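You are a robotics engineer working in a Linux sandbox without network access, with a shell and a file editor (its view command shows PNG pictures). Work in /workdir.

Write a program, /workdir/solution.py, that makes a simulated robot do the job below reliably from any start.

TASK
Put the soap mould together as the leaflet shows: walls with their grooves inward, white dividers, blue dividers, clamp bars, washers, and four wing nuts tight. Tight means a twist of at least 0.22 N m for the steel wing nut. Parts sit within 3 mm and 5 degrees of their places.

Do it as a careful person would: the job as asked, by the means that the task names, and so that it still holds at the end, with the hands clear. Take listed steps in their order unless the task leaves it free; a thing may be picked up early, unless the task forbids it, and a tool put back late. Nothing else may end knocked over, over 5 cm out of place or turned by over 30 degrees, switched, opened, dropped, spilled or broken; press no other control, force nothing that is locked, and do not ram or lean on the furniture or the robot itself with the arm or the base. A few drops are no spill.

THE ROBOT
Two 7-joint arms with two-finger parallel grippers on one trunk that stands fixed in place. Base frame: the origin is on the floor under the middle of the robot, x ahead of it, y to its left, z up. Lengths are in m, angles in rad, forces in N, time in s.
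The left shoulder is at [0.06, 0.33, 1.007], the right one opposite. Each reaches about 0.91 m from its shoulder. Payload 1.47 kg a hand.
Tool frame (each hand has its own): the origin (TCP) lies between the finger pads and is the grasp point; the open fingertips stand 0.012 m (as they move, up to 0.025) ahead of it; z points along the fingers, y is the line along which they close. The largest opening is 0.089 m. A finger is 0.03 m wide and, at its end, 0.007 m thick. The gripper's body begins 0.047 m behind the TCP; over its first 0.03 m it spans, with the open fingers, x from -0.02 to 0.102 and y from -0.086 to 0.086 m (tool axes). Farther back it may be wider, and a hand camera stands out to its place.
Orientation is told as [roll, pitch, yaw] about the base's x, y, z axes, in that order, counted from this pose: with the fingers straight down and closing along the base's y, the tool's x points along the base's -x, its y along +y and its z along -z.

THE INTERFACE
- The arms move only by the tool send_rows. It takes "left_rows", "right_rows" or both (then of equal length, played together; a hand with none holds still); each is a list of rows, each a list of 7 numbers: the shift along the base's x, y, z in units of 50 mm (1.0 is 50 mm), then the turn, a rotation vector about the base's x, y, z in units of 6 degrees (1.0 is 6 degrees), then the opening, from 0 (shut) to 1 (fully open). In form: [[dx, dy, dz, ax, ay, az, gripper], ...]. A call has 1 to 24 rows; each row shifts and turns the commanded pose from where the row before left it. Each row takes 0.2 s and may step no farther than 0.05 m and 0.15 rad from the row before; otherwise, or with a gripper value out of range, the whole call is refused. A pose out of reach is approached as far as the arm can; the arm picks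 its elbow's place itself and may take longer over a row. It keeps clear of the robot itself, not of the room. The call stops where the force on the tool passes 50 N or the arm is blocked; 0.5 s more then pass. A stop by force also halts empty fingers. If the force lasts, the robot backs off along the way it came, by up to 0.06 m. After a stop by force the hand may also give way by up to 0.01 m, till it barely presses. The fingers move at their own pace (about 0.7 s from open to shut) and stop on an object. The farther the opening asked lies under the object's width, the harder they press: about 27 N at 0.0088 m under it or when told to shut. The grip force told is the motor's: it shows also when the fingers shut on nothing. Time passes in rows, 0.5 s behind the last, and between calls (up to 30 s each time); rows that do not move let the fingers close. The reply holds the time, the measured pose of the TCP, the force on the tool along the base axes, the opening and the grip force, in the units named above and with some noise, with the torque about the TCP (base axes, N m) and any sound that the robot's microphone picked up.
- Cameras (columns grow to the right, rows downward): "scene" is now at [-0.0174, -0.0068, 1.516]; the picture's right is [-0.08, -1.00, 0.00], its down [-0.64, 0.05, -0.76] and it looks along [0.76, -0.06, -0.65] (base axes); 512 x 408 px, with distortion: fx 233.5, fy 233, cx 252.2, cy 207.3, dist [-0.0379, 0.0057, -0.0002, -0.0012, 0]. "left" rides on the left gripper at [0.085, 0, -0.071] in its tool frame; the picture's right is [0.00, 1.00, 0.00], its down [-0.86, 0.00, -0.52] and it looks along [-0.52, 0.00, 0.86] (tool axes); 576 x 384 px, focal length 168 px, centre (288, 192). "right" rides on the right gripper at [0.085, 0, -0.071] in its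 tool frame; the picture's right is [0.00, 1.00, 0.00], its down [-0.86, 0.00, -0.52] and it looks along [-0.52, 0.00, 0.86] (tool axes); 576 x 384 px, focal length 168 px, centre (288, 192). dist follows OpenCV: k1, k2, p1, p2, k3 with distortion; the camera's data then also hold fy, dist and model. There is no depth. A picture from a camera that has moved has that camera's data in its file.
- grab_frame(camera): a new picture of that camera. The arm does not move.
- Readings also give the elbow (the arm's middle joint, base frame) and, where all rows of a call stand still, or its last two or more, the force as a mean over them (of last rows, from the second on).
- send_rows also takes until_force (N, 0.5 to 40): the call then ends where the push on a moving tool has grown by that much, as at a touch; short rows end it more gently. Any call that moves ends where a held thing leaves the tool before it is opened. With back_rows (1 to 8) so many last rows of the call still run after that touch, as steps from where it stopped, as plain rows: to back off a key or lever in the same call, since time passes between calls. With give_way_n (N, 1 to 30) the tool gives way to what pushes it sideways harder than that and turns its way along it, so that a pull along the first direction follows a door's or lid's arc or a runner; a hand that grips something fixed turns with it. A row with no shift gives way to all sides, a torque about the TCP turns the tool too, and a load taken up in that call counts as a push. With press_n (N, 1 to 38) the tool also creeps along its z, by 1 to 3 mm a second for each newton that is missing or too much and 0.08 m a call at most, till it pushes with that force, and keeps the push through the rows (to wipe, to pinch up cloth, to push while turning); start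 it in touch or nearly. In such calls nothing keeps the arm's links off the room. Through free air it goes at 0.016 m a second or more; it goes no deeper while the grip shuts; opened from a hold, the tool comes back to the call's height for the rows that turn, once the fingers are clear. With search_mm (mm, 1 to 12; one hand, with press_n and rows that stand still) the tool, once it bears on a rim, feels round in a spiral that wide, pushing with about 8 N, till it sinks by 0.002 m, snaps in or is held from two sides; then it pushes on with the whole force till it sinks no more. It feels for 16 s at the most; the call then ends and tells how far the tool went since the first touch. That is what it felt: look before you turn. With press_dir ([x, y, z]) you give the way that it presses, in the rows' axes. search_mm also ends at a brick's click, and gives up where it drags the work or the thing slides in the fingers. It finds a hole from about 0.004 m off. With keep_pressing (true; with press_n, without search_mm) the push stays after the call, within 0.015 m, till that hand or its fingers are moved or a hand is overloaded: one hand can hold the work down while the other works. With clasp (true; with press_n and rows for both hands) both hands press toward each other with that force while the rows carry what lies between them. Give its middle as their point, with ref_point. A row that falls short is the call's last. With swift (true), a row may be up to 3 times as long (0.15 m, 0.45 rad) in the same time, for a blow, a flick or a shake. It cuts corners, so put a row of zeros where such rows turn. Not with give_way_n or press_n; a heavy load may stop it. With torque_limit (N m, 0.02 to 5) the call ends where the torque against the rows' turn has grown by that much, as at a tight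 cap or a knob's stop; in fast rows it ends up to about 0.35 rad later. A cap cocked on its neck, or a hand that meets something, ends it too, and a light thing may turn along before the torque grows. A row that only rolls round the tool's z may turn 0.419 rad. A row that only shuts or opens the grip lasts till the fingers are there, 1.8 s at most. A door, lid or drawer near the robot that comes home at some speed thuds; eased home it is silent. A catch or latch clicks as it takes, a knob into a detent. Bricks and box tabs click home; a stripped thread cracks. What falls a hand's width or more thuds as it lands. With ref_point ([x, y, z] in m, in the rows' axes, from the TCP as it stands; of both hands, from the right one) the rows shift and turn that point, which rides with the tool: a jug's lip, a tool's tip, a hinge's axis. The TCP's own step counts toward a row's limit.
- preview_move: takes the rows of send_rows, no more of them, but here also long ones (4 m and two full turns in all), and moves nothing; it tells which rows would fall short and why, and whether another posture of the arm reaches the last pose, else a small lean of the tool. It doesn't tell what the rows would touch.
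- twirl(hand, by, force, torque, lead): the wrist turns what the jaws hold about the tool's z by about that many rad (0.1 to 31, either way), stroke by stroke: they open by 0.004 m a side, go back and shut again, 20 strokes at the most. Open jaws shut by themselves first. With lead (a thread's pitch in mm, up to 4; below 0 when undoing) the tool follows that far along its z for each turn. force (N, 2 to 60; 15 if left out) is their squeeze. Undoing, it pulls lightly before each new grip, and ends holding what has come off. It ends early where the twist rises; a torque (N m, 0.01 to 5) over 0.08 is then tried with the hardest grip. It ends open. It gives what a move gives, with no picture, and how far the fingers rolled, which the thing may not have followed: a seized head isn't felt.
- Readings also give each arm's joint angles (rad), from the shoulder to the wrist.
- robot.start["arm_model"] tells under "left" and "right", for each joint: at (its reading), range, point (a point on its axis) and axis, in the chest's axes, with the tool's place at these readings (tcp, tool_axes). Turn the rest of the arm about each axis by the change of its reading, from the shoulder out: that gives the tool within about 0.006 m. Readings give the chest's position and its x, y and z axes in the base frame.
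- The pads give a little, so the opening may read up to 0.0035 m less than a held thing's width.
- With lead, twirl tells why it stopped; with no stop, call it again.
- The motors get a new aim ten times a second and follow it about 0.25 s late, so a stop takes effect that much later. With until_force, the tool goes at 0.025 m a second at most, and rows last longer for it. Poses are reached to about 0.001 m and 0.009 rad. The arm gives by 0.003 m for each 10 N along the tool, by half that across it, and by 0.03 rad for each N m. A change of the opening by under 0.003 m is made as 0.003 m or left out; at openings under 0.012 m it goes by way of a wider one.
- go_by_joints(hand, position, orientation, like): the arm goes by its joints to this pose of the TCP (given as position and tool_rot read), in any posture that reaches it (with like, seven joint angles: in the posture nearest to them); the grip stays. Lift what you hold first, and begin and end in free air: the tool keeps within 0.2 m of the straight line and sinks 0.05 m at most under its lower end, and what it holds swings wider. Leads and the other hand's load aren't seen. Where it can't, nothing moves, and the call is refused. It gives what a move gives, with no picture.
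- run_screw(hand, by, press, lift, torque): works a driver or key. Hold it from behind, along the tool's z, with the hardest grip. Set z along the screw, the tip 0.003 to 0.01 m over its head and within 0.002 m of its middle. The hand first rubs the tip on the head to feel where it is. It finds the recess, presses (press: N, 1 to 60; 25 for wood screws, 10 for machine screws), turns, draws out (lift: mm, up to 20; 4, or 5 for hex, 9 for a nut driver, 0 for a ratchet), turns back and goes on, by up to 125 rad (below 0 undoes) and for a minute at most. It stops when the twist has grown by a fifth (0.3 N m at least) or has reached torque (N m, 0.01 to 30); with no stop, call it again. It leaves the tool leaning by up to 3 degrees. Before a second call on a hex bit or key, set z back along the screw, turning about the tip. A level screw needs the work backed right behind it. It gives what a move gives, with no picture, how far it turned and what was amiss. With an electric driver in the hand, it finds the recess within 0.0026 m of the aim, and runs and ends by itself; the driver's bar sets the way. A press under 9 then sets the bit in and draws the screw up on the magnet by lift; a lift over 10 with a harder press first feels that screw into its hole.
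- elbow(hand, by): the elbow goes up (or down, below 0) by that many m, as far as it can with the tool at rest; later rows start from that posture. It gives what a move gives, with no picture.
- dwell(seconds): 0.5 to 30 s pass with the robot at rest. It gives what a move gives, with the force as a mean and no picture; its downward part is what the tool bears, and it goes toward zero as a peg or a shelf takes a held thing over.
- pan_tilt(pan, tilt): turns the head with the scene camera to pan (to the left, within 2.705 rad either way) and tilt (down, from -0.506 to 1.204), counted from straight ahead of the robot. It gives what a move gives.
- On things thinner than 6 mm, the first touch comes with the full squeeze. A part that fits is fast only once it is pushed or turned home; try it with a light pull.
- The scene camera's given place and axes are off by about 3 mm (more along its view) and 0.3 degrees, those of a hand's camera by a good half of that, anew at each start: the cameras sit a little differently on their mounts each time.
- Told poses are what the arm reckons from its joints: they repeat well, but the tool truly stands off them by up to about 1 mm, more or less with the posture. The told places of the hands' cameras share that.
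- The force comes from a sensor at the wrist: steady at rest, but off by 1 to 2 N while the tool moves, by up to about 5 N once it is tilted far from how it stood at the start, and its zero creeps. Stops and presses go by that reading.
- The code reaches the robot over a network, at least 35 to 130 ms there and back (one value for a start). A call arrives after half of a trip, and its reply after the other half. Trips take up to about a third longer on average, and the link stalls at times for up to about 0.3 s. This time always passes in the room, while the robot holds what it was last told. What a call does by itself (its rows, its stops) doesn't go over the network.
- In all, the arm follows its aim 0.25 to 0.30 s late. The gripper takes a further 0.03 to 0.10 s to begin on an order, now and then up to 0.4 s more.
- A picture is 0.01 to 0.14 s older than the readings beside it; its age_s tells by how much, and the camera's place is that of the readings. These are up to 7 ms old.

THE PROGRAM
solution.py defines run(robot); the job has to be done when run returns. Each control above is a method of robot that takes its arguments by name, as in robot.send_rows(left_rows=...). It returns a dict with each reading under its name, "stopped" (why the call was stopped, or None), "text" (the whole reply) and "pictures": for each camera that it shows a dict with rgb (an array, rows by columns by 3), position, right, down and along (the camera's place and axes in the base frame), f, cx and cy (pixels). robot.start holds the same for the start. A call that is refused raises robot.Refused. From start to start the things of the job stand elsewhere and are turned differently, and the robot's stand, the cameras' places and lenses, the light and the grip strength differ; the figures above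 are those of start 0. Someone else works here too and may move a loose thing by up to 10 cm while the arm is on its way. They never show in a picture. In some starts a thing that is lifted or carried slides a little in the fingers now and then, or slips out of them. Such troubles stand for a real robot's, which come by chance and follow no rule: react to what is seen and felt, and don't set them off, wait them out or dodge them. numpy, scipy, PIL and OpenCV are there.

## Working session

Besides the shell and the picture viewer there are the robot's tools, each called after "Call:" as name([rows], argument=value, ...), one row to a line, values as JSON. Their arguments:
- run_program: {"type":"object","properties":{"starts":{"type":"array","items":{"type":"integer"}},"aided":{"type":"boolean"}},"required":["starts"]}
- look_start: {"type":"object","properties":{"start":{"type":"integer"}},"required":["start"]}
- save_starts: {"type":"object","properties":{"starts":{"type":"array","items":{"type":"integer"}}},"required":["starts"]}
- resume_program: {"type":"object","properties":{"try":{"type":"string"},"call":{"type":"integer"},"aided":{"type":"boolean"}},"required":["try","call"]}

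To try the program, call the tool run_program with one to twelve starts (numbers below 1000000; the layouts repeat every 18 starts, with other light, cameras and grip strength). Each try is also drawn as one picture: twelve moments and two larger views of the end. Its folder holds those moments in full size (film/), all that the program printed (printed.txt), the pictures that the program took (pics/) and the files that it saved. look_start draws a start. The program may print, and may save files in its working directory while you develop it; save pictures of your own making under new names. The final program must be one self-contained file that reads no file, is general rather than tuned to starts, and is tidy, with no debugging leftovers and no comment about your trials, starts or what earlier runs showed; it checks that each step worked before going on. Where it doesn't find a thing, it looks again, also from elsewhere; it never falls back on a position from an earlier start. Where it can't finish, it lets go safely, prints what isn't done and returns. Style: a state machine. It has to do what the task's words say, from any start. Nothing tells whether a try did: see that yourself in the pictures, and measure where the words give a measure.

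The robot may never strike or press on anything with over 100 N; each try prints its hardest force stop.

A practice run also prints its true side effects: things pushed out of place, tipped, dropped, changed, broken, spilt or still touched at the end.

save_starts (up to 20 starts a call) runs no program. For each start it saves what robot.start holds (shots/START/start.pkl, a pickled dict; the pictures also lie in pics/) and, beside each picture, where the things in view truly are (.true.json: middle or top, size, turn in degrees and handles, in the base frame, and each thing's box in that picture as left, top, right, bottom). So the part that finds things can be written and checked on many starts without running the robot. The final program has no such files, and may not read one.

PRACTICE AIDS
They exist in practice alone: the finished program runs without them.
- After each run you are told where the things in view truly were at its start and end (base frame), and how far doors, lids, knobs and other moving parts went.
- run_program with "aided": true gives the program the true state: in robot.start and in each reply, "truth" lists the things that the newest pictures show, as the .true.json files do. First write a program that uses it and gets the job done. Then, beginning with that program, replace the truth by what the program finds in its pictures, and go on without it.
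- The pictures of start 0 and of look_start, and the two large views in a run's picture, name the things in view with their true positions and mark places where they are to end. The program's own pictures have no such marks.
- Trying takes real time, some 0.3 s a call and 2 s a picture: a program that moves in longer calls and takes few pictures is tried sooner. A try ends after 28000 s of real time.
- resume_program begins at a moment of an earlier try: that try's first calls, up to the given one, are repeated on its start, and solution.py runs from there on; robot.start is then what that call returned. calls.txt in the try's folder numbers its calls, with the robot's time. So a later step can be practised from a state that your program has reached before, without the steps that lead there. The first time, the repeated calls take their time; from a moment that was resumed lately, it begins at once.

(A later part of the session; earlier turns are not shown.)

```bash
cd /workdir && cat src/55_fallen.py src/60_plan.py
```

```text
# --------------------------------------------------------------------------- finding a part that has fallen

BEFORE_LEAFLET = (0.435, -0.74), (0.87, 0.64)
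# The slots and grooves that tell a part's sides apart: their places, their lower and upper ends, and the faces that show them.
MARKS = {WHITE_DIVIDER: ((-48, 0, 48), (30, 54), (1, -1)), BLUE_DIVIDER: ((-24, 24), (1, 25), (1, -1)),
         LONG_WALL: ((-100, -48, 0, 48, 100), (3, 42), (1,)), SHORT_WALL: ((-24, 24), (3, 42), (1,)), BAR: ((), (0, 0), ())}


def rolled(angle):
    return frame((0, 0, 0), turn((angle, 0, 0)))


def middle(shape):
    return flat(0, 0, shape.size[2] / 2)


def box_corners(centre, size):
    return centre + size / 2 * np.array(list(itertools.product((1, -1), repeat=3)))


def box_faces(size, step):
    """Points all over a box about the origin, with their normals, each as long as its point's share of the area."""
    points, normals = [], []
    for axis, side in itertools.product(range(3), (1, -1)):
        counts = np.where(np.arange(3) == axis, 1, np.ceil(size / step)).astype(int)
        face = (np.argwhere(np.ones(counts)) + 0.5) / counts - 0.5
        face[:, axis] = side / 2
        points += list(face * size)
        normals += [side * np.eye(3)[axis] * size.prod() / size[axis] / len(face)] * len(face)
    return np.array(points), np.array(normals)


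def sketch(shape):
    """Points on a part's edges and marks, about its middle, as (point, direction, one face's normal, the other's)."""
    axes, lines = np.eye(3), []
    for along, one, other in itertools.product(range(3), (1, -1), (1, -1)):
        first, second = one * axes[along - 1], other * axes[along - 2]
        count = 10 if along == 0 else round(shape.size[along] / 0.011)
        lines += [(shape.size * (first / 2 + second / 2 + share * axes[along]), axes[along], first, second)
                  for share in np.linspace(-0.4, 0.4, count)]
    places, ends, faces = MARKS[shape]
    for x, z, side in itertools.product(places, np.linspace(*ends, 4), faces):
        lines.append(((x * MM, side * shape.size[1] / 2, z * MM - shape.size[2] / 2), UP, side * axes[1], side * axes[1]))
    return np.array(lines).transpose(1, 0, 2)


class Clues:
    """What one view tells of a lost part: its colour where nothing known explains it (+1), other colours (-1), and new edges."""

    def __init__(self, view, colour, solids):
        self.view, eye = view, view.pose[:3, 3]
        pixels = np.indices(view.clear.shape)[::-1].transpose(1, 2, 0)
        rays = np.dstack([(pixels - view.centre) / view.focal, np.ones(view.clear.shape)])
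        rays = rays @ view.pose[:3, :3].T / np.linalg.norm(rays, axis=-1, keepdims=True)
        self.depth = np.float32((eye[2] - TABLE) / np.maximum(-rays[..., 2], 1e-3))
        ground = eye[:2] + rays[..., :2] * self.depth[..., None]
        known = np.all((ground > BEFORE_LEAFLET[0]) & (ground < BEFORE_LEAFLET[1]), axis=-1)
        alike, faces = np.uint8(~known), np.float32(known)
        boxes = [(shape, pose, *box) for shape, pose in solids for box in shape.boxes]
        for number, (shape, pose, centre, size) in enumerate(boxes, 1):
            tips = np.int32(np.clip(view.project(apply(pose, box_corners(centre, size))), 0, 999))
            region = np.s_[tips[:, 1].min():tips[:, 1].max() + 2, tips[:, 0].min():tips[:, 0].max() + 2]
            local = rays[region] @ pose[:3, :3] + 1e-9
            planes = (centre - np.sign(local) * size / 2 - apply(inverse(pose), eye)) / local
            enter = planes.max(axis=-1)
            hit = (enter > 0) & (enter < np.minimum(self.depth[region], (planes + size / np.abs(local)).min(axis=-1)))
            self.depth[region][hit], alike[region][hit] = enter[hit], shape.colours[0] == colour
            faces[region][hit] = 3 * number + planes[hit].argmax(axis=-1)
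        like, lit = view.likeness(view.image, colour), np.clip(view.image.max(axis=-1) / 25 - 1, 0, 1)
        self.colour = np.float32(view.clear * (like * (1 - cv2.dilate(alike, np.ones((5, 5)))) - (1 - like) * lit))
        image = cv2.GaussianBlur(view.image, (0, 0), 0.7)
        tensor = np.sum((cv2.Sobel(image, -1, 1, 0) + 1j * cv2.Sobel(image, -1, 0, 1)) ** 2, axis=-1)
        known_edges = cv2.morphologyEx(faces, cv2.MORPH_GRADIENT, np.ones((4, 4)))
        tensor *= view.clear * np.where(known_edges, 0.3, 1) / (np.abs(tensor) + 150 ** 2)
        self.edges = np.float32(np.dstack([tensor.real, tensor.imag]))

    def find(self, points):
        """Where points lie in the picture, and whether nothing known hides them."""
        pixels = self.view.project(points)
        return pixels, np.linalg.norm(points - self.view.pose[:3, 3], axis=-1) < self.view.sample(pixels, self.depth) + 4 * MM

    def support(self, poses, faces, lines):
        """For each pose of a part's middle, how much of its colour it covers and how well its lines meet edges."""
        view = self.view
        eye = np.einsum("nij,ni->nj", poses[:, :3, :3], view.pose[:3, 3] - poses[:, :3, 3])[:, None]
        points, normals = faces
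        pixels, unhidden = self.find(apply(poses, points))
        spread = np.maximum(np.sum((eye - points) * normals, axis=-1), 0) / np.linalg.norm(eye - points, axis=-1) ** 3
        covered = np.sum(unhidden * spread * view.sample(pixels, self.colour), axis=1)
        points, directions, one, other = lines
        pixels, unhidden = self.find(apply(poses, points))
        shown = np.maximum(np.sum((eye - points) * one, axis=-1), np.sum((eye - points) * other, axis=-1)) > 0
        run = (view.project(apply(poses, points + MM * directions)) - pixels) @ (1, 1j)
        met = -(view.sample(pixels, self.edges) @ (1, 1j) * np.conj(run) ** 2).real / (np.abs(run) ** 2 + 0.02)
        return covered, np.sum(unhidden * shown * met, axis=1) / shown.sum(axis=1)


def unexplained(clues, near):
    """Rough poses for the largest heaps of unexplained colour near a pose, with their x along the heap and that pose's way."""
    cell = 7 * MM
    grid = np.array([level_grid(*BEFORE_LEAFLET, z, cell) for z in np.arange(TABLE + 2 * MM, TABLE + 0.095, cell)])
    rows, votes, total = np.vstack(grid), 0.0, 0.0
    for clue in clues:
        pixels, unhidden = clue.find(rows)
        weight = unhidden * clue.view.sample(pixels, clue.view.clear) / np.sum((rows - clue.view.pose[:3, 3]) ** 2, axis=-1) ** 2
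        votes, total = votes + weight * clue.view.sample(pixels, clue.colour), total + weight
    labels, count = ndimage.label((votes > 0.3 * total + 60).reshape(grid.shape[:3]), np.ones((3, 3, 3)))
    heaps = [heap for label in range(1, count + 1) for heap in [grid[labels == label]] if len(heap) > 8]
    heaps.sort(key=lambda heap: np.linalg.norm(heap - near[:3, 3], axis=1).min() - 0.05 * np.log(len(heap)))
    poses = []
    for heap in heaps[:2]:
        spreads, (xs, ys) = np.linalg.eigh(np.cov(heap[:, :2].T))
        yaws = np.arctan2(ys[1], xs[1]) + np.arange(1 if spreads[1] > 0.03 ** 2 else 3) * np.pi / 3
        poses += [flat(*heap.mean(axis=0), heading(near) + wrap(yaw - heading(near), np.pi)) for yaw in yaws]
    return poses


def settle(clues, shape, solids, pose, spread):
    """Improve a pose of the part's middle by sampling around it ever more narrowly. Returns (score, pose)."""
    clues = sorted(clues, key=lambda clue: np.linalg.norm(clue.view.pose[:3, 3] - pose[:3, 3]))[:5]
    nearness = np.array([np.sum((clue.view.pose[:3, 3] - pose[:3, 3]) ** 2) ** -1 for clue in clues])
    faces, lines, tips = box_faces(shape.size, np.array([14, 5, 5]) * MM), sketch(shape), box_corners(0, shape.size)
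    area, core = shape.size[0] * shape.size[1:].max(), box_faces(shape.size - 3 * MM, np.array([30, 12, 12]) * MM)[0]
    solids = within(solids, pose[:3, 3], shape.size[0] / 2)
    scatter = np.diag(spread ** 2)
    for _ in range(18):
        changes = RANDOM.multivariate_normal(np.zeros(6), scatter, 150) * (np.arange(150) > 0)[:, None]
        poses = np.tile(np.eye(4), (len(changes), 1, 1))
        poses[:, :3, 3], poses[:, :3, :3] = changes[:, :3], turn(changes[:, 3:])
        poses = pose @ poses
        covered, met = np.transpose([clue.support(poses, faces, lines) for clue in clues], (1, 2, 0))
        sunk = np.maximum(TABLE - poses[:, 2, 3] - (poses[:, 2, :3] @ tips.T).min(axis=1), 0)
        clash = distances(apply(poses, core).reshape(-1, 3), solids).reshape(len(poses), -1) == 0
        scores = (covered.sum(axis=1) / area + met @ nearness) / nearness.sum() - 40 * sunk - 1.5 * clash.mean(axis=1)
        best = changes[np.argsort(-scores)[:18]]
        step = best.mean(axis=0)
        pose, scatter = pose @ nudge(step), 0.25 * scatter + 0.75 * np.cov(best.T) + 0.5 * np.outer(step, step)
    return scores[0], pose


def locate(clues, shape, solids, guesses, rolls):
    """The best score and pose of the middle of a part that may lie any way, from rough poses, each tried at several rolls."""
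    spread = np.array([15 * MM, 7 * MM, 7 * MM, 18 * DEG, 6 * DEG, 6 * DEG])
    tries = [settle(clues, shape, solids, guess @ rolled(roll), spread)
             for guess in guesses for roll in np.arange(rolls) * np.pi / rolls]
    note("   tries", [round(float(t[0]), 2) for t in tries])  #DEV
    _, pose = max(tries, key=lambda found: found[0])
    tries = [settle(clues, shape, solids, pose @ rolled(roll), spread / 5) for roll in (0, np.pi, 0, np.pi)]
    note("   ways", [round(float(t[0]), 2) for t in tries])  #DEV
    return max(tries, key=lambda found: found[0])


def lying(shape, centre, roll):
    """The pose of a part that rests on the table, rolled by a multiple of a right angle, under a pose of its middle."""
    height = np.abs(rolled(roll)[2, :3]) @ shape.size
    return flat(*centre[:2, 3], TABLE + height / 2, heading(centre)) @ rolled(roll) @ inverse(middle(shape))


def resting(shape, centre):
    """A part's pose from that of its middle; set right on the table where it nearly lies so."""
    if shape.colours == ("wood",) and centre[2, 2] < -0.5:       # walls and bars are the same either way up
        centre = centre @ frame((0, 0, 0), turn((0, np.pi, 0)))
    pose = centre @ inverse(middle(shape))
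    level = lying(shape, centre, np.round(np.arctan2(centre[2, 1], centre[2, 2]) / (np.pi / 2)) * np.pi / 2)
    tips = box_corners(middle(shape)[:3, 3], shape.size)
    return level if np.abs(apply(level, tips) - apply(pose, tips))[:, 2].max() < 3.5 * MM else pose


# --------------------------------------------------------------------------- the leaflet

WALL_TOP = BASE_HEIGHT + LONG_WALL.size[2]
BAR_TOP = WALL_TOP + BAR.size[2]
WASHER_TOP = BAR_TOP + WASHER.size[2]
ANY_YAW = range(0, 360, 30)


class Part:
    def __init__(self, shape, pose):
        self.shape, self.pose = shape, pose


class Place:
    """Where a part belongs on the base. entry: the height from which it has to be guided in."""

    def __init__(self, name, shape, x, y, z, yaws, entry):
        self.name, self.shape, self.entry = name, shape, entry
        self.poses = [flat(x * MM, y * MM, z, yaw * DEG) for yaw in yaws]
        self.seat = None            # the pose on the base of the part that sits here
        self.hand = self.hold = None    # for a nut: the hand that turns it and that hand's last pose on the base
        self.turned, self.twist, self.tightenings = 0.0, 0.0, 0

    @property
    def done(self):
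        """A nut is tightened once more when all four are on."""
        return self.seat is not None and (self.shape is not NUT or self.tightenings > 1)


def leaflet():
    """The places in the leaflet's order. The base's x points to the right and its y away from the robot."""
    corners = ["far right", "far left", "near right", "near left"]
    return [
        Place("far long wall", LONG_WALL, 0, 80.3, BASE_HEIGHT, [180], STUD_HEIGHT),
        Place("near long wall", LONG_WALL, 0, -80.3, BASE_HEIGHT, [0], STUD_HEIGHT),
        Place("right short wall", SHORT_WALL, 100, 0, BASE_HEIGHT, [90], WALL_TOP),
        Place("left short wall", SHORT_WALL, -100, 0, BASE_HEIGHT, [-90], WALL_TOP),
        *[Place(f"{name} white divider", WHITE_DIVIDER, 0, y, BASE_HEIGHT, [0, 180], WALL_TOP)
          for name, y in (("far", 24), ("near", -24))],
        *[Place(f"{name} blue divider", BLUE_DIVIDER, x, 0, BASE_HEIGHT, [90, -90], BASE_HEIGHT + WHITE_DIVIDER.size[2])
          for name, x in (("middle", 0), ("left", -48), ("right", 48))],
        *[Place(f"{name} clamp bar", BAR, x, 0, WALL_TOP, [90, -90], STUD_HEIGHT) for name, x in (("left", -118), ("right", 118))],
        *[Place(f"{name} washer", WASHER, x, y, BAR_TOP, ANY_YAW, STUD_HEIGHT) for name, (x, y) in zip(corners, STUDS)],
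        *[Place(f"{name} wing nut", NUT, x, y, WASHER_TOP, ANY_YAW, STUD_HEIGHT) for name, (x, y) in zip(corners, STUDS)]]


# --------------------------------------------------------------------------- planning grasps

# The thickness between the pads, and how far at most the fingertips reach down from the part's top.
HOLDS = {shape: np.array(hold) * MM for shape, hold in (
    (LONG_WALL, (20, 33)), (SHORT_WALL, (12, 33)), (WHITE_DIVIDER, (4, 31)), (BLUE_DIVIDER, (4, 31)),
    (BAR, (32, 11.5)), (WASHER, (22, 7.3)), (NUT, (16, 20)), (TIPPED_NUT, (40, 19)))}
FINGER_ROOM = 13 * MM           # how much wider than the part the jaws open
LIFT = 0.062                    # straight up out of a rack or off a peg
FREE_AIR = TABLE + 0.125        # nothing on the work area reaches this high


def hand_points(opening):
    """Points on the fingers, the gripper's body and the camera, in the tool frame."""
    profile = ((0, 7), (7, 13), (20, 13), (33, 14), (43, 17), (55, 22), (60, 32), (61 + 100 * opening, 42), (62 + 200 * opening, 51))
    fingers = [(x, side * (opening / 2 / MM + y), fingertip(opening) / MM - back)
               for x in np.linspace(-15, 15, 7) for side in (1, -1) for back, thick in profile for y in (0, thick)]
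    body = [(x, y, -47) for x in np.linspace(-24, 40, 9) for y in np.linspace(-52, 52, 14)]
    body += [(x, y, z) for x in (-45, 0, 40) for y in (-52, 0, 52) for z in (-85, -120, -160)]
    camera = [(x, y, -66) for x in np.linspace(50, 107, 8) for y in np.linspace(-18, 18, 5)]
    return np.array(fingers + body + camera) * MM


def distances(points, solids):
    """Each point's distance to the nearest of the solids."""
    least = np.full(len(points), np.inf)
    for shape, pose in solids:
        outside = np.abs(apply(inverse(pose), points)[:, None] - shape.boxes[:, 0]) - shape.boxes[:, 1] / 2
        least = np.minimum(least, np.linalg.norm(np.maximum(outside, 0), axis=-1).min(axis=1))
    return least


def grip_pose(shape, offset, yaw, lean, shallower=0.0):
    """The tool's pose in a part's frame."""
    tip = (offset, 0, shape.size[2] - HOLDS[shape][1] + shallower + 15 * MM * abs(np.sin(lean)))
    return tool(tip, yaw, lean) @ frame((0, 0, -FINGERTIP))


def grips(shape):
    """The ways to hold a shape, as (awkwardness, pose of the tool in the part's frame)."""
    offsets = [0] if shape.small else [0, 6, -6, 15, -15, 25, -25, 35, -35, 48, -48]
    leans = [0] if shape is NUT else [0, 8, 16] if shape in (WASHER, BAR) else [0, 5, 10, 15, 20, 25, 30]
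    shallows = [0, 11] if HOLDS[shape][1] > 0.03 else [0, 4] if shape is NUT else [0]
    return [((4 if shape.small else 1) * (lean + shallower) + 0.6 * abs(offset),
             grip_pose(shape, offset * MM, yaw * DEG, lean * DEG, shallower * MM))
            for offset, lean, shallower, yaw in itertools.product(offsets, leans, shallows, ANY_YAW if shape is WASHER else (0, 180))]


def strain(hand, pose, lift):
    """What it costs a hand to stand at this pose and rise from it; infinite if it can't."""
    spare = min(hand.spare_reach(pose), hand.spare_reach(raised(pose, lift)))
    off_middle = abs(hand.wrist_angle(pose) - np.pi)
    if spare < SPARE_REACH or off_middle > 155 * DEG:
        return np.inf
    return max(0.0, 0.025 - spare) / MM * 0.5 + 2 * off_middle


class Plan:
    """A hand, its pose in the part's frame, the part's width between its pads, and where the part is to go."""

    def __init__(self, cost, hand, grip, width, target=None):
        self.cost, self.hand, self.grip, self.width, self.target = cost, hand, grip, width, target
        self.opening = width + FINGER_ROOM


def plan_move(hands, ways, part, targets, solids, lift=LIFT):
    """The easiest way to take a part (unless it has no pose, being in hand) and set it down at one of the targets, or None."""
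    options, width, starts = [], HOLDS[part.shape][0], [] if part.pose is None else [part.pose]
    for hand, (cost, grip) in itertools.product(hands, ways):
        cost += sum(strain(hand, pose @ grip, LIFT) for pose in starts)
        if cost < np.inf:
            options += [Plan(cost + strain(hand, target @ grip, lift), hand, grip, width, target) for target in targets]
    openings = {opening: hand_points(opening) for opening in width + np.array([1, 0.55]) * FINGER_ROOM}
    for plan in sorted((plan for plan in options if plan.cost < np.inf), key=lambda plan: plan.cost)[:700]:
        for plan.opening, points in openings.items():
            if all(distances(apply(pose @ plan.grip, points), solids).min() > 1.4 * MM for pose in [*starts, plan.target]):
                return plan
    return None


# --------------------------------------------------------------------------- planning the rescue of a fallen part

HANDS_APART = 0.055             # along a part that one hand gives to the other
RUN_IN = 0.04                   # the fingers come in along their own length from so far
# How much wider than the part the jaws open, the room left around the fingers, and how near the part's end they may hold it.
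ROOMY = (20 * MM, 3 * MM, 12 * MM), (13 * MM, 2.5 * MM, 12 * MM)
CRAMPED = (13 * MM, 1.5 * MM, 3 * MM), (7 * MM, 1 * MM, 3 * MM)


def within(solids, point, radius):
    return [(shape, pose) for shape, pose in solids
            if np.linalg.norm(pose[:2, 3] - point[:2]) < radius + np.linalg.norm(shape.size[:2]) / 2]


def rescue_grips(shape, end_room):
    """The ways to hold a fallen part, as (awkwardness, pose of the tool in the part's frame, width).

    A nut is taken by its wing tips, best leaning back from them; any other part over its top edge or from one face.
    """
    length, thickness, height = shape.size
    if shape is TIPPED_NUT:
        ways = [(abs(y + 6), y, -90, -20) for y in (-4, -6, -8)] + [(200 + abs(y - 2), y, yaw, 0) for y in range(-7, 12, 3) for yaw in (90, -90)]
        return [(cost, tool((0, y * MM, (1.5 + 15 * abs(np.sin(lean * DEG))) * MM), yaw * DEG, lean * DEG) @ frame((0, 0, -fingertip(length))), length)
                for cost, y, yaw, lean in ways]
    ways = []
    for roll, width, reach in ((0, thickness, height), (np.pi / 2, height, thickness), (-np.pi / 2, height, thickness)):
        offsets = [offset for offset in np.arange(-0.13, 0.131, 0.01)
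                   if abs(offset) < length / 2 - end_room and (not roll or abs(offset) > 0.025)]
        depths = np.unique(np.minimum(reach - 0.5 * MM, (0.006, 0.010, 0.016, 0.026)))
        for offset, depth, lean, yaw in itertools.product(offsets, depths, np.array([0, 15, 30]) * DEG, (0, np.pi)):
            if depth > 35 * MM * np.sin(lean):
                grip = middle(shape) @ rolled(roll) @ tool((offset, 0, reach / 2 - depth + 15 * MM * np.sin(lean)), yaw, lean)
                cost = 0.5 * lean / DEG + 2 * (depths[-1] - depth) / MM + 0.4 * abs(offset) / MM + 20 * bool(roll)
                ways.append((cost, grip @ frame((0, 0, -fingertip(width))), width))
    return ways


def plan_rescue(hand, part, solids, margins):
    """The best way to take a part that lies anyhow, or None."""
    options = []
    for cost, grip, width in rescue_grips(part.shape, margins[0][2]):
        pose = part.pose @ grip
        slant = np.arccos(min(1.0, -pose[2, 2])) / DEG
        if slant < 55:
            options.append(Plan(cost + slant + 3 * strain(hand, pose, 0.03) + RANDOM.uniform(0, 10), hand, grip, width))
    options = sorted((plan for plan in options if plan.cost < np.inf), key=lambda plan: plan.cost)
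    solids = within(solids, part.pose[:3, 3], part.shape.size[0] / 2 + 0.12)
    for (spare, room, _), plan in itertools.product(margins, options):
        plan.opening, pose = plan.width + spare, part.pose @ plan.grip
        points = hand_points(plan.opening)
        way = [pose @ frame((0, 0, -back)) for back in (0, RUN_IN / 2, RUN_IN)]
        if apply(pose, points)[:, 2].min() > TABLE and all(
                distances(apply(step, points), solids).min() > room for step in [*way, raised(way[-1], 0.025)]):
            return plan
    return None


def touches(shape, centre):
    """Poses for shut fingers that rest on a part, the likeliest to drag it first."""
    surface, normals = box_faces(shape.size, np.array([8, 2, 2]) * MM)
    surface, level = apply(centre, surface), normals @ centre[2, :3] > 0.5 * np.linalg.norm(normals, axis=1)
    into = inverse(flat(*centre[:3, 3], heading(centre)))
    points, options = apply(into, surface), []
    span = points[level, 1].min(), points[level, 1].max()
    for along, across, aside in itertools.product((0, 0.15, -0.15, 0.3, -0.3), (0.5, 0.2, 0.8), (0, 5 * MM, -5 * MM)):
        spot = np.array([along * shape.size[0], np.interp(across, (0, 1), span) + aside])
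        top = points[np.all(np.abs(points[:, :2] - spot) < (15 * MM, 7 * MM), axis=1), 2].max(initial=-1)
        for lean, yaw in itertools.product(np.array([0, 15, 30]) * DEG, np.array([0, 2, 1, 3]) * np.pi / 2):
            pose = inverse(into) @ tool((*spot, top + 15 * MM * np.sin(lean)), yaw, lean) @ frame((0, 0, -FINGERTIP))
            cost = top + 0.1 * abs(spot[0]) + 0.02 * abs(across - 0.5) + abs(aside) + 0.03 * (lean + abs(np.sin(yaw)))
            options += [(cost, pose)] * int(top > -1)
    return [pose for _, pose in sorted(options, key=lambda option: option[0])]


def plan_drag(hand, part, solids, margins):
    """A way to drag a part under shut fingers to where it can be taken with these margins (with none, just elsewhere), or None."""
    shape, centre = part.shape, part.pose @ middle(part.shape)
    surface, core = (box_faces(size, np.array([10, 4, 4]) * MM)[0] for size in (shape.size, np.maximum(shape.size - 6 * MM, MM)))
    solids = within(solids, centre[:3, 3], shape.size[0] / 2 + 0.25)
    poses, fingers = touches(shape, centre), hand_points(0.0)

    def overlap(shift):
        return np.sum(distances(apply(centre, core) + shift, solids) == 0)

    # Drawn lengthwise, a part keeps its attitude. Only a low one may be drawn sideways, and it then drops flat.
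    level = lying(shape, centre, 0.0 if shape in (BAR, TIPPED_NUT) else np.copysign(np.pi / 2, centre[2, 1]))
    ways = [(turn(UP * aside * DEG) @ way * (1, 1, way[2] > 0), part.pose)
            for way in (centre[:3, 0], -centre[:3, 0]) for aside in (0, 12, -12)]
    if level[2, :3] @ centre[2, :3] > 0.5:
        ways += [(turn(UP * (heading(centre) + bearing))[:, 0], level) for bearing in np.arange(16) * np.pi / 8]
    for distance in (0.035, 0.055, 0.08, 0.11, 0.15, 0.2) if margins else (0.08, 0.055, 0.035):
        ends = [(distance * way, frame(distance * way) @ pose) for way, pose in ways]
        rooms = [distances(apply(end @ middle(shape), surface), solids).min() + 0.005 * RANDOM.uniform() for _, end in ends]
        for index in np.argsort(rooms)[::-1]:
            shift, end = ends[index]
            steps = shift * np.linspace(1, 0, 2 + int(distance / 0.006))[:, None]
            inside = np.all((end[:2, 3] > np.add(BEFORE_LEAFLET[0], 0.05)) & (end[:2, 3] < BEFORE_LEAFLET[1]))
            if (not inside or (ways[index][1] is level and rooms[index] < 6 * MM) or max(map(overlap, steps)) > 1.5 * overlap(0) + 2
                    or (margins and not plan_rescue(hand, Part(shape, end), solids, margins))):
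                continue
            for pose in poses:
                if (all(strain(hand, frame(step) @ pose, 0.03) < np.inf for step in steps[[0, -1]])
                        and all(distances(apply(pose, fingers) + step, solids).min() > 2 * MM for step in steps[::2])):
                    return Plan(0, hand, inverse(part.pose) @ pose, 0.0, frame(shift) @ part.pose)
    return None


# --------------------------------------------------------------------------- planning the base's way

WORK = (0.523, -0.01)           # here the base stands firmly on the table, and both arms reach all its studs upright
TABLE_AREA = (0.44, -0.70), (0.93, 0.62)


def glide(stations, step):
    """Level poses from station to station, no corner of the base moving farther than a step."""
    poses = []
    for start, end in zip(stations, stations[1:]):
        shift, spin = end[:3, 3] - start[:3, 3], wrap(heading(end) - heading(start))
        count = int(np.ceil((np.linalg.norm(shift) + 0.18 * abs(spin)) / step))
        poses += [flat(*(start[:3, 3] + shift * part), heading(start) + spin * part) for part in np.arange(1, count + 1) / count]
    return poses


def room_beside(stations, outlines):
    """For each outline, the least gap that the base leaves to it on this way, beyond what it has at the start."""
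    way = [corners(BASE, pose) for pose in glide(stations, 0.02)]
    start = corners(BASE, stations[0])
    return np.array([min(gap(place, outline) for place in way) + max(0.0, 8 * MM - gap(start, outline)) for outline in outlines])


def plan_way(start, goals, fixed, movable):
    """Stations for the base that pass the fixed outlines well, and which of the movable ones are in the way."""
    best = None
    for goal in goals:
        between = [[flat(start[0, 3] + (goal[0, 3] - start[0, 3]) * part, y, TABLE, heading(goal))]
                   for part in (0.15, 0.45, 0.75) for y in (-0.04, -0.02, 0.0, 0.02)]
        for stations in ([start, *middle, goal] for middle in [[]] + between):
            room = room_beside(stations, fixed + movable)
            blocking = room[len(fixed):] < 8 * MM
            least = min([0.02, *room[:len(fixed)], *room[len(fixed):][~blocking]])
            merit = least - 0.008 * blocking.sum() - 0.4 * abs(goal[1, 3] - WORK[1]) - 0.001 * len(stations) - (least < 3 * MM)
            if best is None or merit > best[0]:
                best = merit, stations, blocking
    return best[1:]


def parking_poses(views, shape, keep_off):
    """Poses on the bare table with room for a part and the fingers around it, the roomiest first."""
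    cell = 5 * MM
    grid, bare = green_map(views, (0.42, -0.75), (0.90, 0.68), cell)
    for outline in keep_off:
        bare &= cv2.fillConvexPoly(np.ones(bare.shape, np.uint8), np.int32((outline - grid[0, 0, :2]) / cell), 0) > 0
    room = ndimage.distance_transform_edt(np.pad(bare, 1))[1:-1, 1:-1] * cell
    spots = []
    for yaw in np.arange(0, 180, 15) * DEG:
        spine = np.linspace(-0.5, 0.5, 15)[:, None] * shape.size[0] * np.array([np.sin(yaw), np.cos(yaw)]) / cell
        least = np.min([ndimage.shift(room, -offset, order=0) for offset in spine], axis=0) - shape.size[1] / 2
        spots += [(least[row, column], flat(*grid[row, column], yaw))
                  for row, column in np.argwhere(least > 0.015) if row % 4 == 0 and column % 4 == 0]
    return spots
```

```bash
cd /workdir && sed -n 1,420p src/70_job.py
```

```text
# --------------------------------------------------------------------------- the job

CAMERA = (0.085, 0.0, -0.071)
HAND_HEIGHT = FREE_AIR + 0.035
SURVEY = [(0.54, 0.44), (0.77, 0.41), (0.75, 0.23), (0.54, 0.24)]
STANDS_ON = {LONG_WALL: [TABLE], BAR: [TABLE], SHORT_WALL: [TABLE], WHITE_DIVIDER: [BOARD_TOP], BLUE_DIVIDER: [BOARD_TOP],
             BOARD: [TABLE], RACK: [TABLE], **dict.fromkeys((WASHER, NUT, TIPPED_NUT), [BOARD_TOP, TABLE])}
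SAG = 0.02                      # room under a carried part, which may slide down in the fingers
FEEL_AROUND = np.array([(0, 0), (1.7, 0), (-1.7, 0), (0.8, 1.4), (-0.8, -1.4), (-0.8, 1.4), (0.8, -1.4), (3.2, 0), (-3.2, 0)]) * MM
SEATED = np.array([2.5 * MM, 2.5 * MM, 2 * MM, 0, 1 * DEG, 1.5 * DEG])
NEARBY = sorted(itertools.product(np.arange(-2, 3) * 7 * MM, repeat=2), key=np.linalg.norm)
CLEAR_OF_WINGS = 0.052
TIGHT = 0.38                    # N m, well over the 0.22 asked
PATIENCE = 16                   # setbacks in a row


def overhead(x, y, z=1.02, lean=22 * DEG):
    """The tool pose that has the camera at this point, looking down."""
    return tool((x, y, z), np.pi, lean) @ frame(np.negative(CAMERA))


def midway(first, second):
    """The pose on the table between two others."""
    return flat(*(first[:2, 3] + second[:2, 3]) / 2, TABLE, heading(first) + wrap(heading(second) - heading(first)) / 2)


class Hand(Arm):
    """An arm with its camera."""

    def __init__(self, link, side):
        super().__init__(link, side)
        self.correction = self.white = None

    def look(self):
        picture = self.link.call("grab_frame", camera=self.side)["pictures"][self.side]
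        note("pic", self.link.count, self.side, round(self.width, 4))  #DEV
        self.white = white_point(picture) if self.white is None else self.white
        return View(picture, self.width, self.side, np.eye(4) if self.correction is None else self.correction, self.white)

    def look_from(self, pose):
        self.travel(self.within_reach(pose), HAND_HEIGHT)
        return self.look()

    def holds(self, thickness):
        return max(thickness - 3.5 * MM, 2 * MM) < self.width < thickness + 2 * MM

    def rise(self, by=LIFT):
        if self.move(self.within_reach(raised(self.aim, by)), 0.012, spin=0.0):
            raise Trouble(f"the {self.side} hand did not come up")

    def point_down(self):
        """Swing a level hand back to pointing down, away from what was before it."""
        axis = self.aim[:3, 2]
        if axis[2] > -0.5:
            swing = np.cross(UP, axis) * np.arccos(-axis[2]) / np.hypot(*axis[:2])
            self.move(frame(self.aim[:3, 3] - 0.11 * axis, turn(swing) @ self.aim[:3, :3]), spin=0.0)

    def retreat(self):
        """Open the fingers, draw them back along their length and come up into free air."""
        if self.opening == 0:
            self.grip(self.width + FINGER_ROOM)
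        self.move(self.within_reach(self.aim @ frame((0, 0, -0.06))), 0.012, spin=0.0)
        self.point_down()
        if self.aim[2, 3] < HAND_HEIGHT:
            self.rise(HAND_HEIGHT - self.aim[2, 3])

    def stand_by(self):
        if self.aim[1, 3] * self.outward < 0.43 or self.aim[2, 3] < 0.94:
            self.travel(tool((0.45, 0.46 * self.outward, 0.97), np.pi), HAND_HEIGHT)


class Job:
    """The state machine: each state does one step, checks it and returns the next state."""

    def __init__(self, robot):
        self.link = Link(robot)
        self.left, self.right = self.hands = Hand(self.link, "left"), Hand(self.link, "right")
        self.places = leaflet()
        self.base = self.home = self.way = None
        self.loose, self.views = [], []
        self.hand = self.part = self.place = self.plan = self.target = None
        self.held = None            # the pose of the part in the tool's frame, while one is held
        self.refuge = None          # where that part is put down after a setback
        self.setbacks = self.tries = 0
        self.fumbled = False        # whether the last grasp at a fallen part failed

    def run(self):
        state = self.begin
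        state = restore(self) or state  #DEV
        while state and self.setbacks <= PATIENCE:
            checkpoint(self, state)  #DEV
            try:
                state = state()
            except Trouble as trouble:
                note("TROUBLE", trouble)  #DEV
                print(f"Setback: {trouble}.")
                self.setbacks += 1
                state = self.recover
        self.finish()

    # ----- what is known

    def on_base(self, base):
        return [(BASE, base)] + [(place.shape, base @ place.seat) for place in self.places if place.seat is not None]

    def solids(self, without=None):
        return [(part.shape, part.pose) for part in self.loose if part is not without] + self.on_base(self.base)

    def open_places(self):
        return [place for place in self.places if place.seat is None]

    def lacking(self, shape):
        """How many parts of a shape are still needed and not yet found."""
        return sum(place.shape is shape for place in self.open_places()) - len(self.found(shape))

    def found(self, *shapes):
        return [part for part in self.loose if part.shape in shapes]

    def mould(self):
        """The base and the large parts on it as one shape."""
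        rims, colours = [], []
        for shape, pose in self.on_base(np.eye(4)):
            if not shape.small:
                rims += list(np.c_[apply(pose, shape.points) / MM, shape.outward @ pose[:2, :3].T, shape.tones + len(colours)])
                colours += shape.colours
        return Shape("mould", BASE.size / MM, rims, colours, (BASE.boxes / MM).tolist())

    def seek_mould(self, views, guesses=(), others=()):
        """The mould's best fit, from guesses or around where it was. Use one hand's views: the arms' reckonings differ."""
        fits = []
        for pose in [*guesses, *([] if self.base is None else [self.base @ flat(x, y, 0) for x, y in NEARBY])]:
            fits.append(Fit(views, self.mould(), pose, [*self.on_base(pose), *others]))
            if min(fits[-1].shares) > GOOD_FIT:
                break
        note("   seeds", len(fits)) if len(fits) > 1 else None  #DEV
        return max(fits, key=lambda fit: fit.merit, default=None)

    def sight_mould(self, views, others=()):
        fit = self.seek_mould(views, others=[(part.shape, part.pose) for part in self.loose] + list(others))
        note("mould", show(fit.pose), "moved", brief(inverse(self.base) @ fit.pose), about(fit))  #DEV
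        if min(fit.shares) < 0.2:
            raise Trouble("the mould is not where it was")
        self.base = fit.pose
        return fit.pose

    def views_of(self, hand):
        return [view for view in self.views if view.side == hand.side]

    def seek_part(self, views, pose):
        fits = []
        for aside in (0, 3, -3, 6, -6):
            fits.append(Fit(views, self.part.shape, pose @ flat(0, aside * MM, 0), self.solids(without=self.part)))
            if fits[-1].merit > 0.8:
                break
        return max(fits, key=lambda fit: fit.merit)

    def sight_part(self, pose, view, earlier=None):
        """See that the chosen part stands at about this pose, and note its true one."""
        fit = self.seek_part([view], pose)
        note("  seen", brief(inverse(pose) @ fit.pose), about(fit))  #DEV
        if fit.good:
            fit = self.seek_part([earlier, view], pose) if earlier else fit
            self.part.pose = frame(fit.pose[:3, 3], pose[:3, :3]) if self.part.shape.small else fit.pose
        elif self.held is None:     # in the other hand, its place is known well enough without
            raise Trouble(f"the {self.part.shape.name} is not where it was")

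    def is_seated(self, views, place, seat):
        """Whether a part sits in this place, at about this seat. If so, its true seat is noted."""
        expected = self.base @ seat
        others = [(shape, pose) for shape, pose in self.solids() if np.linalg.norm(pose[:3, 3] - expected[:3, 3]) > 5 * MM]
        fit = Fit(views, place.shape, expected, others, SEATED * (1 if not place.shape.small else (0.4, 0.4, 1, 0, 0, 0)))
        error = inverse(expected) @ fit.pose
        note("  seated", place.name, brief(error), about(fit)) if place is self.place else None  #DEV
        least, rise = (GOOD_FIT, 3.5 * MM) if place.shape.small else (0.6, 2 * MM)
        if fit.merit > least and np.linalg.norm(error[:2, 3]) < 2.8 * MM and abs(error[2, 3]) < rise:
            place.seat = seat @ flat(error[0, 3], error[1, 3], 0, heading(error))
            return True
        return False

    # ----- both hands

    def other(self, hand):
        return self.right if hand is self.left else self.left

    def use(self, hand):
        """Clear the other hand out of this one's way."""
        self.other(hand).stand_by()
        hand.untwist()
        self.hand = hand
        return hand

    def both(self, left, right):
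        stopped = follow({self.left: self.left.arch(left, HAND_HEIGHT), self.right: self.right.arch(right, HAND_HEIGHT)})
        if stopped:
            raise Trouble(f"the arms stopped on their way: {stopped}")

    # ----- states: getting ready

    def begin(self):
        self.both(tool((0.42, 0.30, 1.03), 0), tool((0.42, -0.30, 1.03), 0))
        return self.survey

    def survey(self):
        """Take pictures all over the table, after a setback from other places, and find the mould."""
        aside = 0.02 * (0, 0, 1, -1)[self.setbacks % 4]
        self.views = []
        for hand in self.hands:
            hand.opening = FULL_OPENING
            hand.stand_by()
            hand.untwist()
        for x, y in SURVEY:
            self.both(overhead(x - abs(aside), y + aside), overhead(x - abs(aside), aside - y))
            self.views += [hand.look() for hand in self.hands]
        for hand in self.hands:
            self.use(hand)
            self.views += [hand.look_from(overhead(x + aside, 0.05 * hand.outward + aside)) for x in (0.71, 0.54)]
        guesses = [pose @ flat(0, 0, 0, np.pi * (np.sin(heading(pose)) > 0))
                   for pose in candidates(self.views, BASE, TABLE, *TABLE_AREA, 6)]
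        fit = self.seek_mould(self.views_of(self.hands[self.setbacks % 2]), guesses)
        note("survey", fit and show(fit.pose) + about(fit))  #DEV
        if not fit or fit.merit < 0.2:
            raise Trouble("the base is not to be seen")
        self.base = fit.pose
        return self.adjust_cameras

    def adjust_cameras(self):
        """Find how each camera truly sits on its hand, by looking at the base with the hand turned every way."""
        for hand in self.hands:
            if hand.correction is None:
                spot = np.array([min(self.base[0, 3] - 0.09, 0.65), self.base[1, 3] + 0.03 * hand.outward, HAND_HEIGHT])
                bearing = np.arctan2(spot[1] - SHOULDER[hand.side][1], spot[0] - SHOULDER[hand.side][0])
                self.use(hand)
                views = [hand.look_from(tool(spot, bearing + angle * DEG)) for angle in (135, 45, 225, 315)]
                correction, agreement = calibrate(views + self.views_of(hand), self.base)
                note("calibrated", hand.side, brief(correction), round(agreement, 2))  #DEV
                if agreement < 0.45:
                    raise Trouble(f"the {hand.side} camera's pictures of the base do not agree")
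                hand.correction = correction
        return self.take_stock

    def take_stock(self):
        """Find the parts that are not yet on the base."""
        known, self.loose = self.loose, []
        sightings = {hand.side: self.sight_mould(self.views_of(hand)) for hand in self.hands}
        self.base = midway(*sightings.values())
        for view in self.views:
            view.pose = frame(self.base[:3, 3] - sightings[view.side][:3, 3]) @ view.pose
        if self.target is not None and self.place.seat is None:
            self.is_seated(self.views, self.place, self.target)
        self.target, missing = None, []
        for shape in STANDS_ON:
            count = HOLDERS.get(shape) or self.lacking(NUT if shape is TIPPED_NUT else shape)
            if count:
                guesses = self.guesses(shape, count) + [part.pose for part in known if part.shape is shape]
                fits = find(self.views, shape, guesses, count, self.solids())
                if self.setbacks > 1 and self.part and shape in MARKS:      # a part that gives trouble twice may be leaning
                    for fit in [fit for fit in fits if np.linalg.norm(fit.pose[:3, 3] - self.part.pose[:3, 3]) < 0.012][-1:]:
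                        fits.remove(fit)
                self.loose += [Part(shape, fit.pose) for fit in fits]
                if shape in MARKS and len(fits) < count and (shape not in DIVIDERS or shape is self.open_places()[0].shape):
                    missing.append(shape)
                note("found", shape.name, len(fits), "of", count, [show(fit.pose) + about(fit) for fit in fits])  #DEV
        if self.way is None or self.home[0, 3] < self.base[0, 3] + 0.05:
            self.home, self.way = self.base, [flat(*WORK, TABLE, -np.pi / 2)]
        if missing:
            if not self.part or self.part.shape not in missing:
                self.part = Part(missing[0], self.part.pose if self.part else self.base)
            return self.seek_fallen
        return self.clear_way if any(not place.done for place in self.places) else self.push_back

    def guesses(self, shape, count):
        """Rough poses for things of a shape. The dividers hide their rack, but tell where it stands."""
        racked = [part.pose for part in self.found(*DIVIDERS)]
        if shape is RACK and racked:
            poses = [racked[0] @ flat(0, slot * MM, TABLE - BOARD_TOP) for slot in RACK_SLOTS]
            return [pose for pose in poses if all(abs(apply(inverse(pose), other[:3, 3])[1]) < RACK.size[1] / 2 for other in racked)]
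        area = BEFORE_LEAFLET if shape.small else TABLE_AREA
        poses = [pose for z in STANDS_ON[shape] for pose in candidates(self.views, shape, z, *area, 3 * count + 4)]
        return [pose for pose in poses if not shape.small or (pose[2, 3] > TABLE) == self.over_holder(pose)]

    def over_holder(self, pose):
        return any(np.all(np.abs(apply(inverse(part.pose), pose[:3, 3])[:2]) < part.shape.size[:2] / 2) for part in self.found(*HOLDERS))

    def fixed_outlines(self):
        return [corners(part.shape, part.pose, 0.01 * (part.shape in DIVIDERS)) for part in self.found(*HOLDERS, *DIVIDERS)]

    def clear_way(self):
        """Plan the base's way to the front and set aside what lies on it."""
        if -5 * MM < self.base[0, 3] - WORK[0] < 0.012 and abs(self.base[1, 3] - WORK[1]) < 0.035:
            return self.choose
        movable = self.found(LONG_WALL, SHORT_WALL, BAR)
        goals = [flat(WORK[0], y, TABLE, -np.pi / 2) for y in np.arange(-0.025, 0.0201, 0.005)]
        outlines = [corners(part.shape, part.pose) for part in movable]
        self.way, blocking = plan_way(self.base, goals, self.fixed_outlines(), outlines)
        note("way", [show(pose) for pose in self.way], blocking)  #DEV
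        if not blocking.any():
            return self.draw_near
        self.part, self.place = movable[np.argmax(blocking)], None
        hands = sorted(self.hands, key=lambda hand: hand.outward * (1 if self.part.shape is BAR else -1))
        self.plan = self.plan_parking(self.part, hands, grips(self.part.shape))
        return self.pick

    def free_spots(self, part):
        """Poses for a part on the bare table, off the base's way, each with the room around it."""
        keep_off = [corners(BASE, pose, 0.02) for pose in glide([self.base, self.way[-1]] + self.way[::-1], 0.04)]
        keep_off += [corners(shape, pose, 0.01) for shape, pose in self.solids(without=part)] + self.fixed_outlines()
        return parking_poses(self.views, part.shape, keep_off)

    def plan_parking(self, part, hands, ways):
        """A plan to set a part down in a free spot."""
        spots = self.free_spots(part)
        for hand in hands:
            def drawback(spot):
                room, pose = spot
                reach = np.linalg.norm(pose[:2, 3] - SHOULDER[hand.side][:2])
                return 0.3 * reach + 3 * max(0.0, reach - 0.64) - 3 * min(room, 0.085 if part.shape in DIVIDERS else 0.04)
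            for _, pose in sorted(spots, key=drawback)[:12]:
                plan = plan_move([hand], ways, part, [pose, pose @ flat(0, 0, 0, np.pi)], self.solids(without=part))
                if plan:
                    return plan
        raise Trouble(f"there is no room to set the {part.shape.name} aside")

    def draw_near(self):
        """Draw the base to the front, where both arms reach all its studs."""
        self.slide(self.way[1:])
        return self.clear_way

    def slide(self, stations):
        """Take the mould with both hands, by its clamp bars or else its near studs, and slide it through the stations."""
        def together(poses, step, **stops):
            return follow({hand: hand.path(pose, step, spin=0.0) for hand, pose in zip(self.hands, poses)}, **stops)

        def jaws(opening):
            self.left.opening = self.right.opening = opening
            follow({hand: [hand.aim] for hand in self.hands})

        def sight():
            self.sight_mould([self.use(self.left).look_from(overhead(self.base[0, 3] - 0.03, self.base[1, 3] + 0.05, 1.0))])

        bars = [place.seat[0, 3] for place in self.places if place.shape is BAR and place.seat is not None]
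        if len(bars) == 2:
            thickness, holds = HOLDS[BAR][0], [flat(x, 0, WALL_TOP, -np.pi / 2) @ grip_pose(BAR, 0, 0, 16 * DEG) for x in bars]
        else:
            height = 0.076 if self.places[0].seat is None else BAR_TOP + FINGERTIP + 5 * MM
            thickness, holds = 8 * MM, [tool((x * MM, -0.08, height), -np.pi / 2, 10 * DEG) for x in (-118, 118)]
        self.right.untwist()
        sight()
        self.left.travel(overhead(0.62, 0.25), HAND_HEIGHT)
        self.left.opening = self.right.opening = thickness + FINGER_ROOM
        self.both(*(hand.within_reach(raised(self.base @ hold, 0.05)) for hand, hold in zip(self.hands, holds)))
        sightings = [self.sight_mould([hand.look()]) for hand in self.hands]
        self.base = midway(*sightings)
        holds = [inverse(self.base) @ sighting @ hold for sighting, hold in zip(sightings, holds)]
        if together([self.base @ hold for hold in holds], 0.01, until_force=5):
            raise Trouble("a hand met something on its way to the mould")
        jaws(0.0)
        if not all(hand.holds(thickness) for hand in self.hands):
            raise Trouble("the hands did not get hold of the mould")
        way = glide([self.base] + stations, 5 * MM)
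        stopped = follow({hand: [pose @ hold for pose in way] for hand, hold in zip(self.hands, holds)}, until_force=25)
        note("slid", stopped, self.left.force, self.right.force)  #DEV
        self.base = midway(*(hand.pose @ inverse(hold) for hand, hold in zip(self.hands, holds)))
        jaws(thickness + FINGER_ROOM)
        together([hand.within_reach(raised(hand.aim, 0.06)) for hand in self.hands], 0.015)
        sight()
        if stopped:
            raise Trouble(f"the mould stuck on its way: {stopped}")

    # ----- states: one part

    def choose(self):
        """Take up the leaflet's next open place, and the part and the grasp that suit it best."""
        open_places = self.open_places()
        slack = [place for place in self.places if place.seat is not None and not place.done
                 and not (open_places and place.tightenings)]
        if slack:
            self.place = slack[0]
            return self.return_to_nut
        if not open_places:
            return self.push_back
        self.place = open_places[0]
        alike = [place for place in open_places if place.shape is self.place.shape]
        parts, tipped = self.found(self.place.shape), self.found(TIPPED_NUT) if self.place.shape is NUT else []
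        if tipped and not any(self.plan_for(part, self.place, self.hands, grips(NUT)) for part in parts):
            self.part = tipped[0]
            return self.seek_tipped
        if not parts:
            raise Trouble(f"no {self.place.shape.name} is to be seen")
        plans = [[self.plan_for(part, place, self.hands, grips(part.shape)) for part in parts] for place in alike[:len(parts)]]
        _, matches = linear_sum_assignment([[plan.cost if plan else 1e4 for plan in row] for row in plans])
        self.part, self.plan = parts[matches[0]], plans[0][matches[0]]
        if not self.plan:       # no one grasp does it: put the part where the hand on its place's side takes it easily
            hands = sorted(self.hands, key=lambda hand: hand.outward * self.place.poses[0][0, 3])
            self.plan, self.place = self.plan_parking(self.part, hands, grips(self.part.shape)), None
            self.setbacks += 1
        return self.pick

    def plan_for(self, part, place, hands, ways):
        lift = place.entry - place.poses[0][2, 3] + (0.012 if part.shape.small else SAG)
        targets = [self.base @ pose for pose in place.poses]
        return plan_move(hands, ways, part, targets, self.solids(without=part), lift)

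    def take(self, plan):
        """Shut a hand on the chosen part, after a look at it from above and one from close by."""
        part, hand, grip, depth = self.part, plan.hand, plan.grip, HOLDS[self.part.shape][1]
        note("pick", part.shape.name, show(part.pose), hand.side, "grip", brief(grip), "to", show(plan.target), round(plan.cost, 1), plan.opening)  #DEV
        hand.opening = plan.width + 3 * FINGER_ROOM
        above = hand.within_reach(raised(part.pose @ grip, depth + 0.05))
        hand.travel(above, max(HAND_HEIGHT, above[2, 3]))
        view = hand.look()
        self.sight_part(part.pose, view)
        hand.opening = plan.opening
        hand.trim(raised(part.pose @ grip, depth + 8 * MM), 0.008)
        self.sight_part(part.pose, hand.look(), view)
        if hand.trim(part.pose @ grip, 0.005, until_force=5):
            raise Trouble(f"the fingers met something at the {part.shape.name}")
        self.shut(plan)
        centred = hand.pose @ inverse(grip)
```

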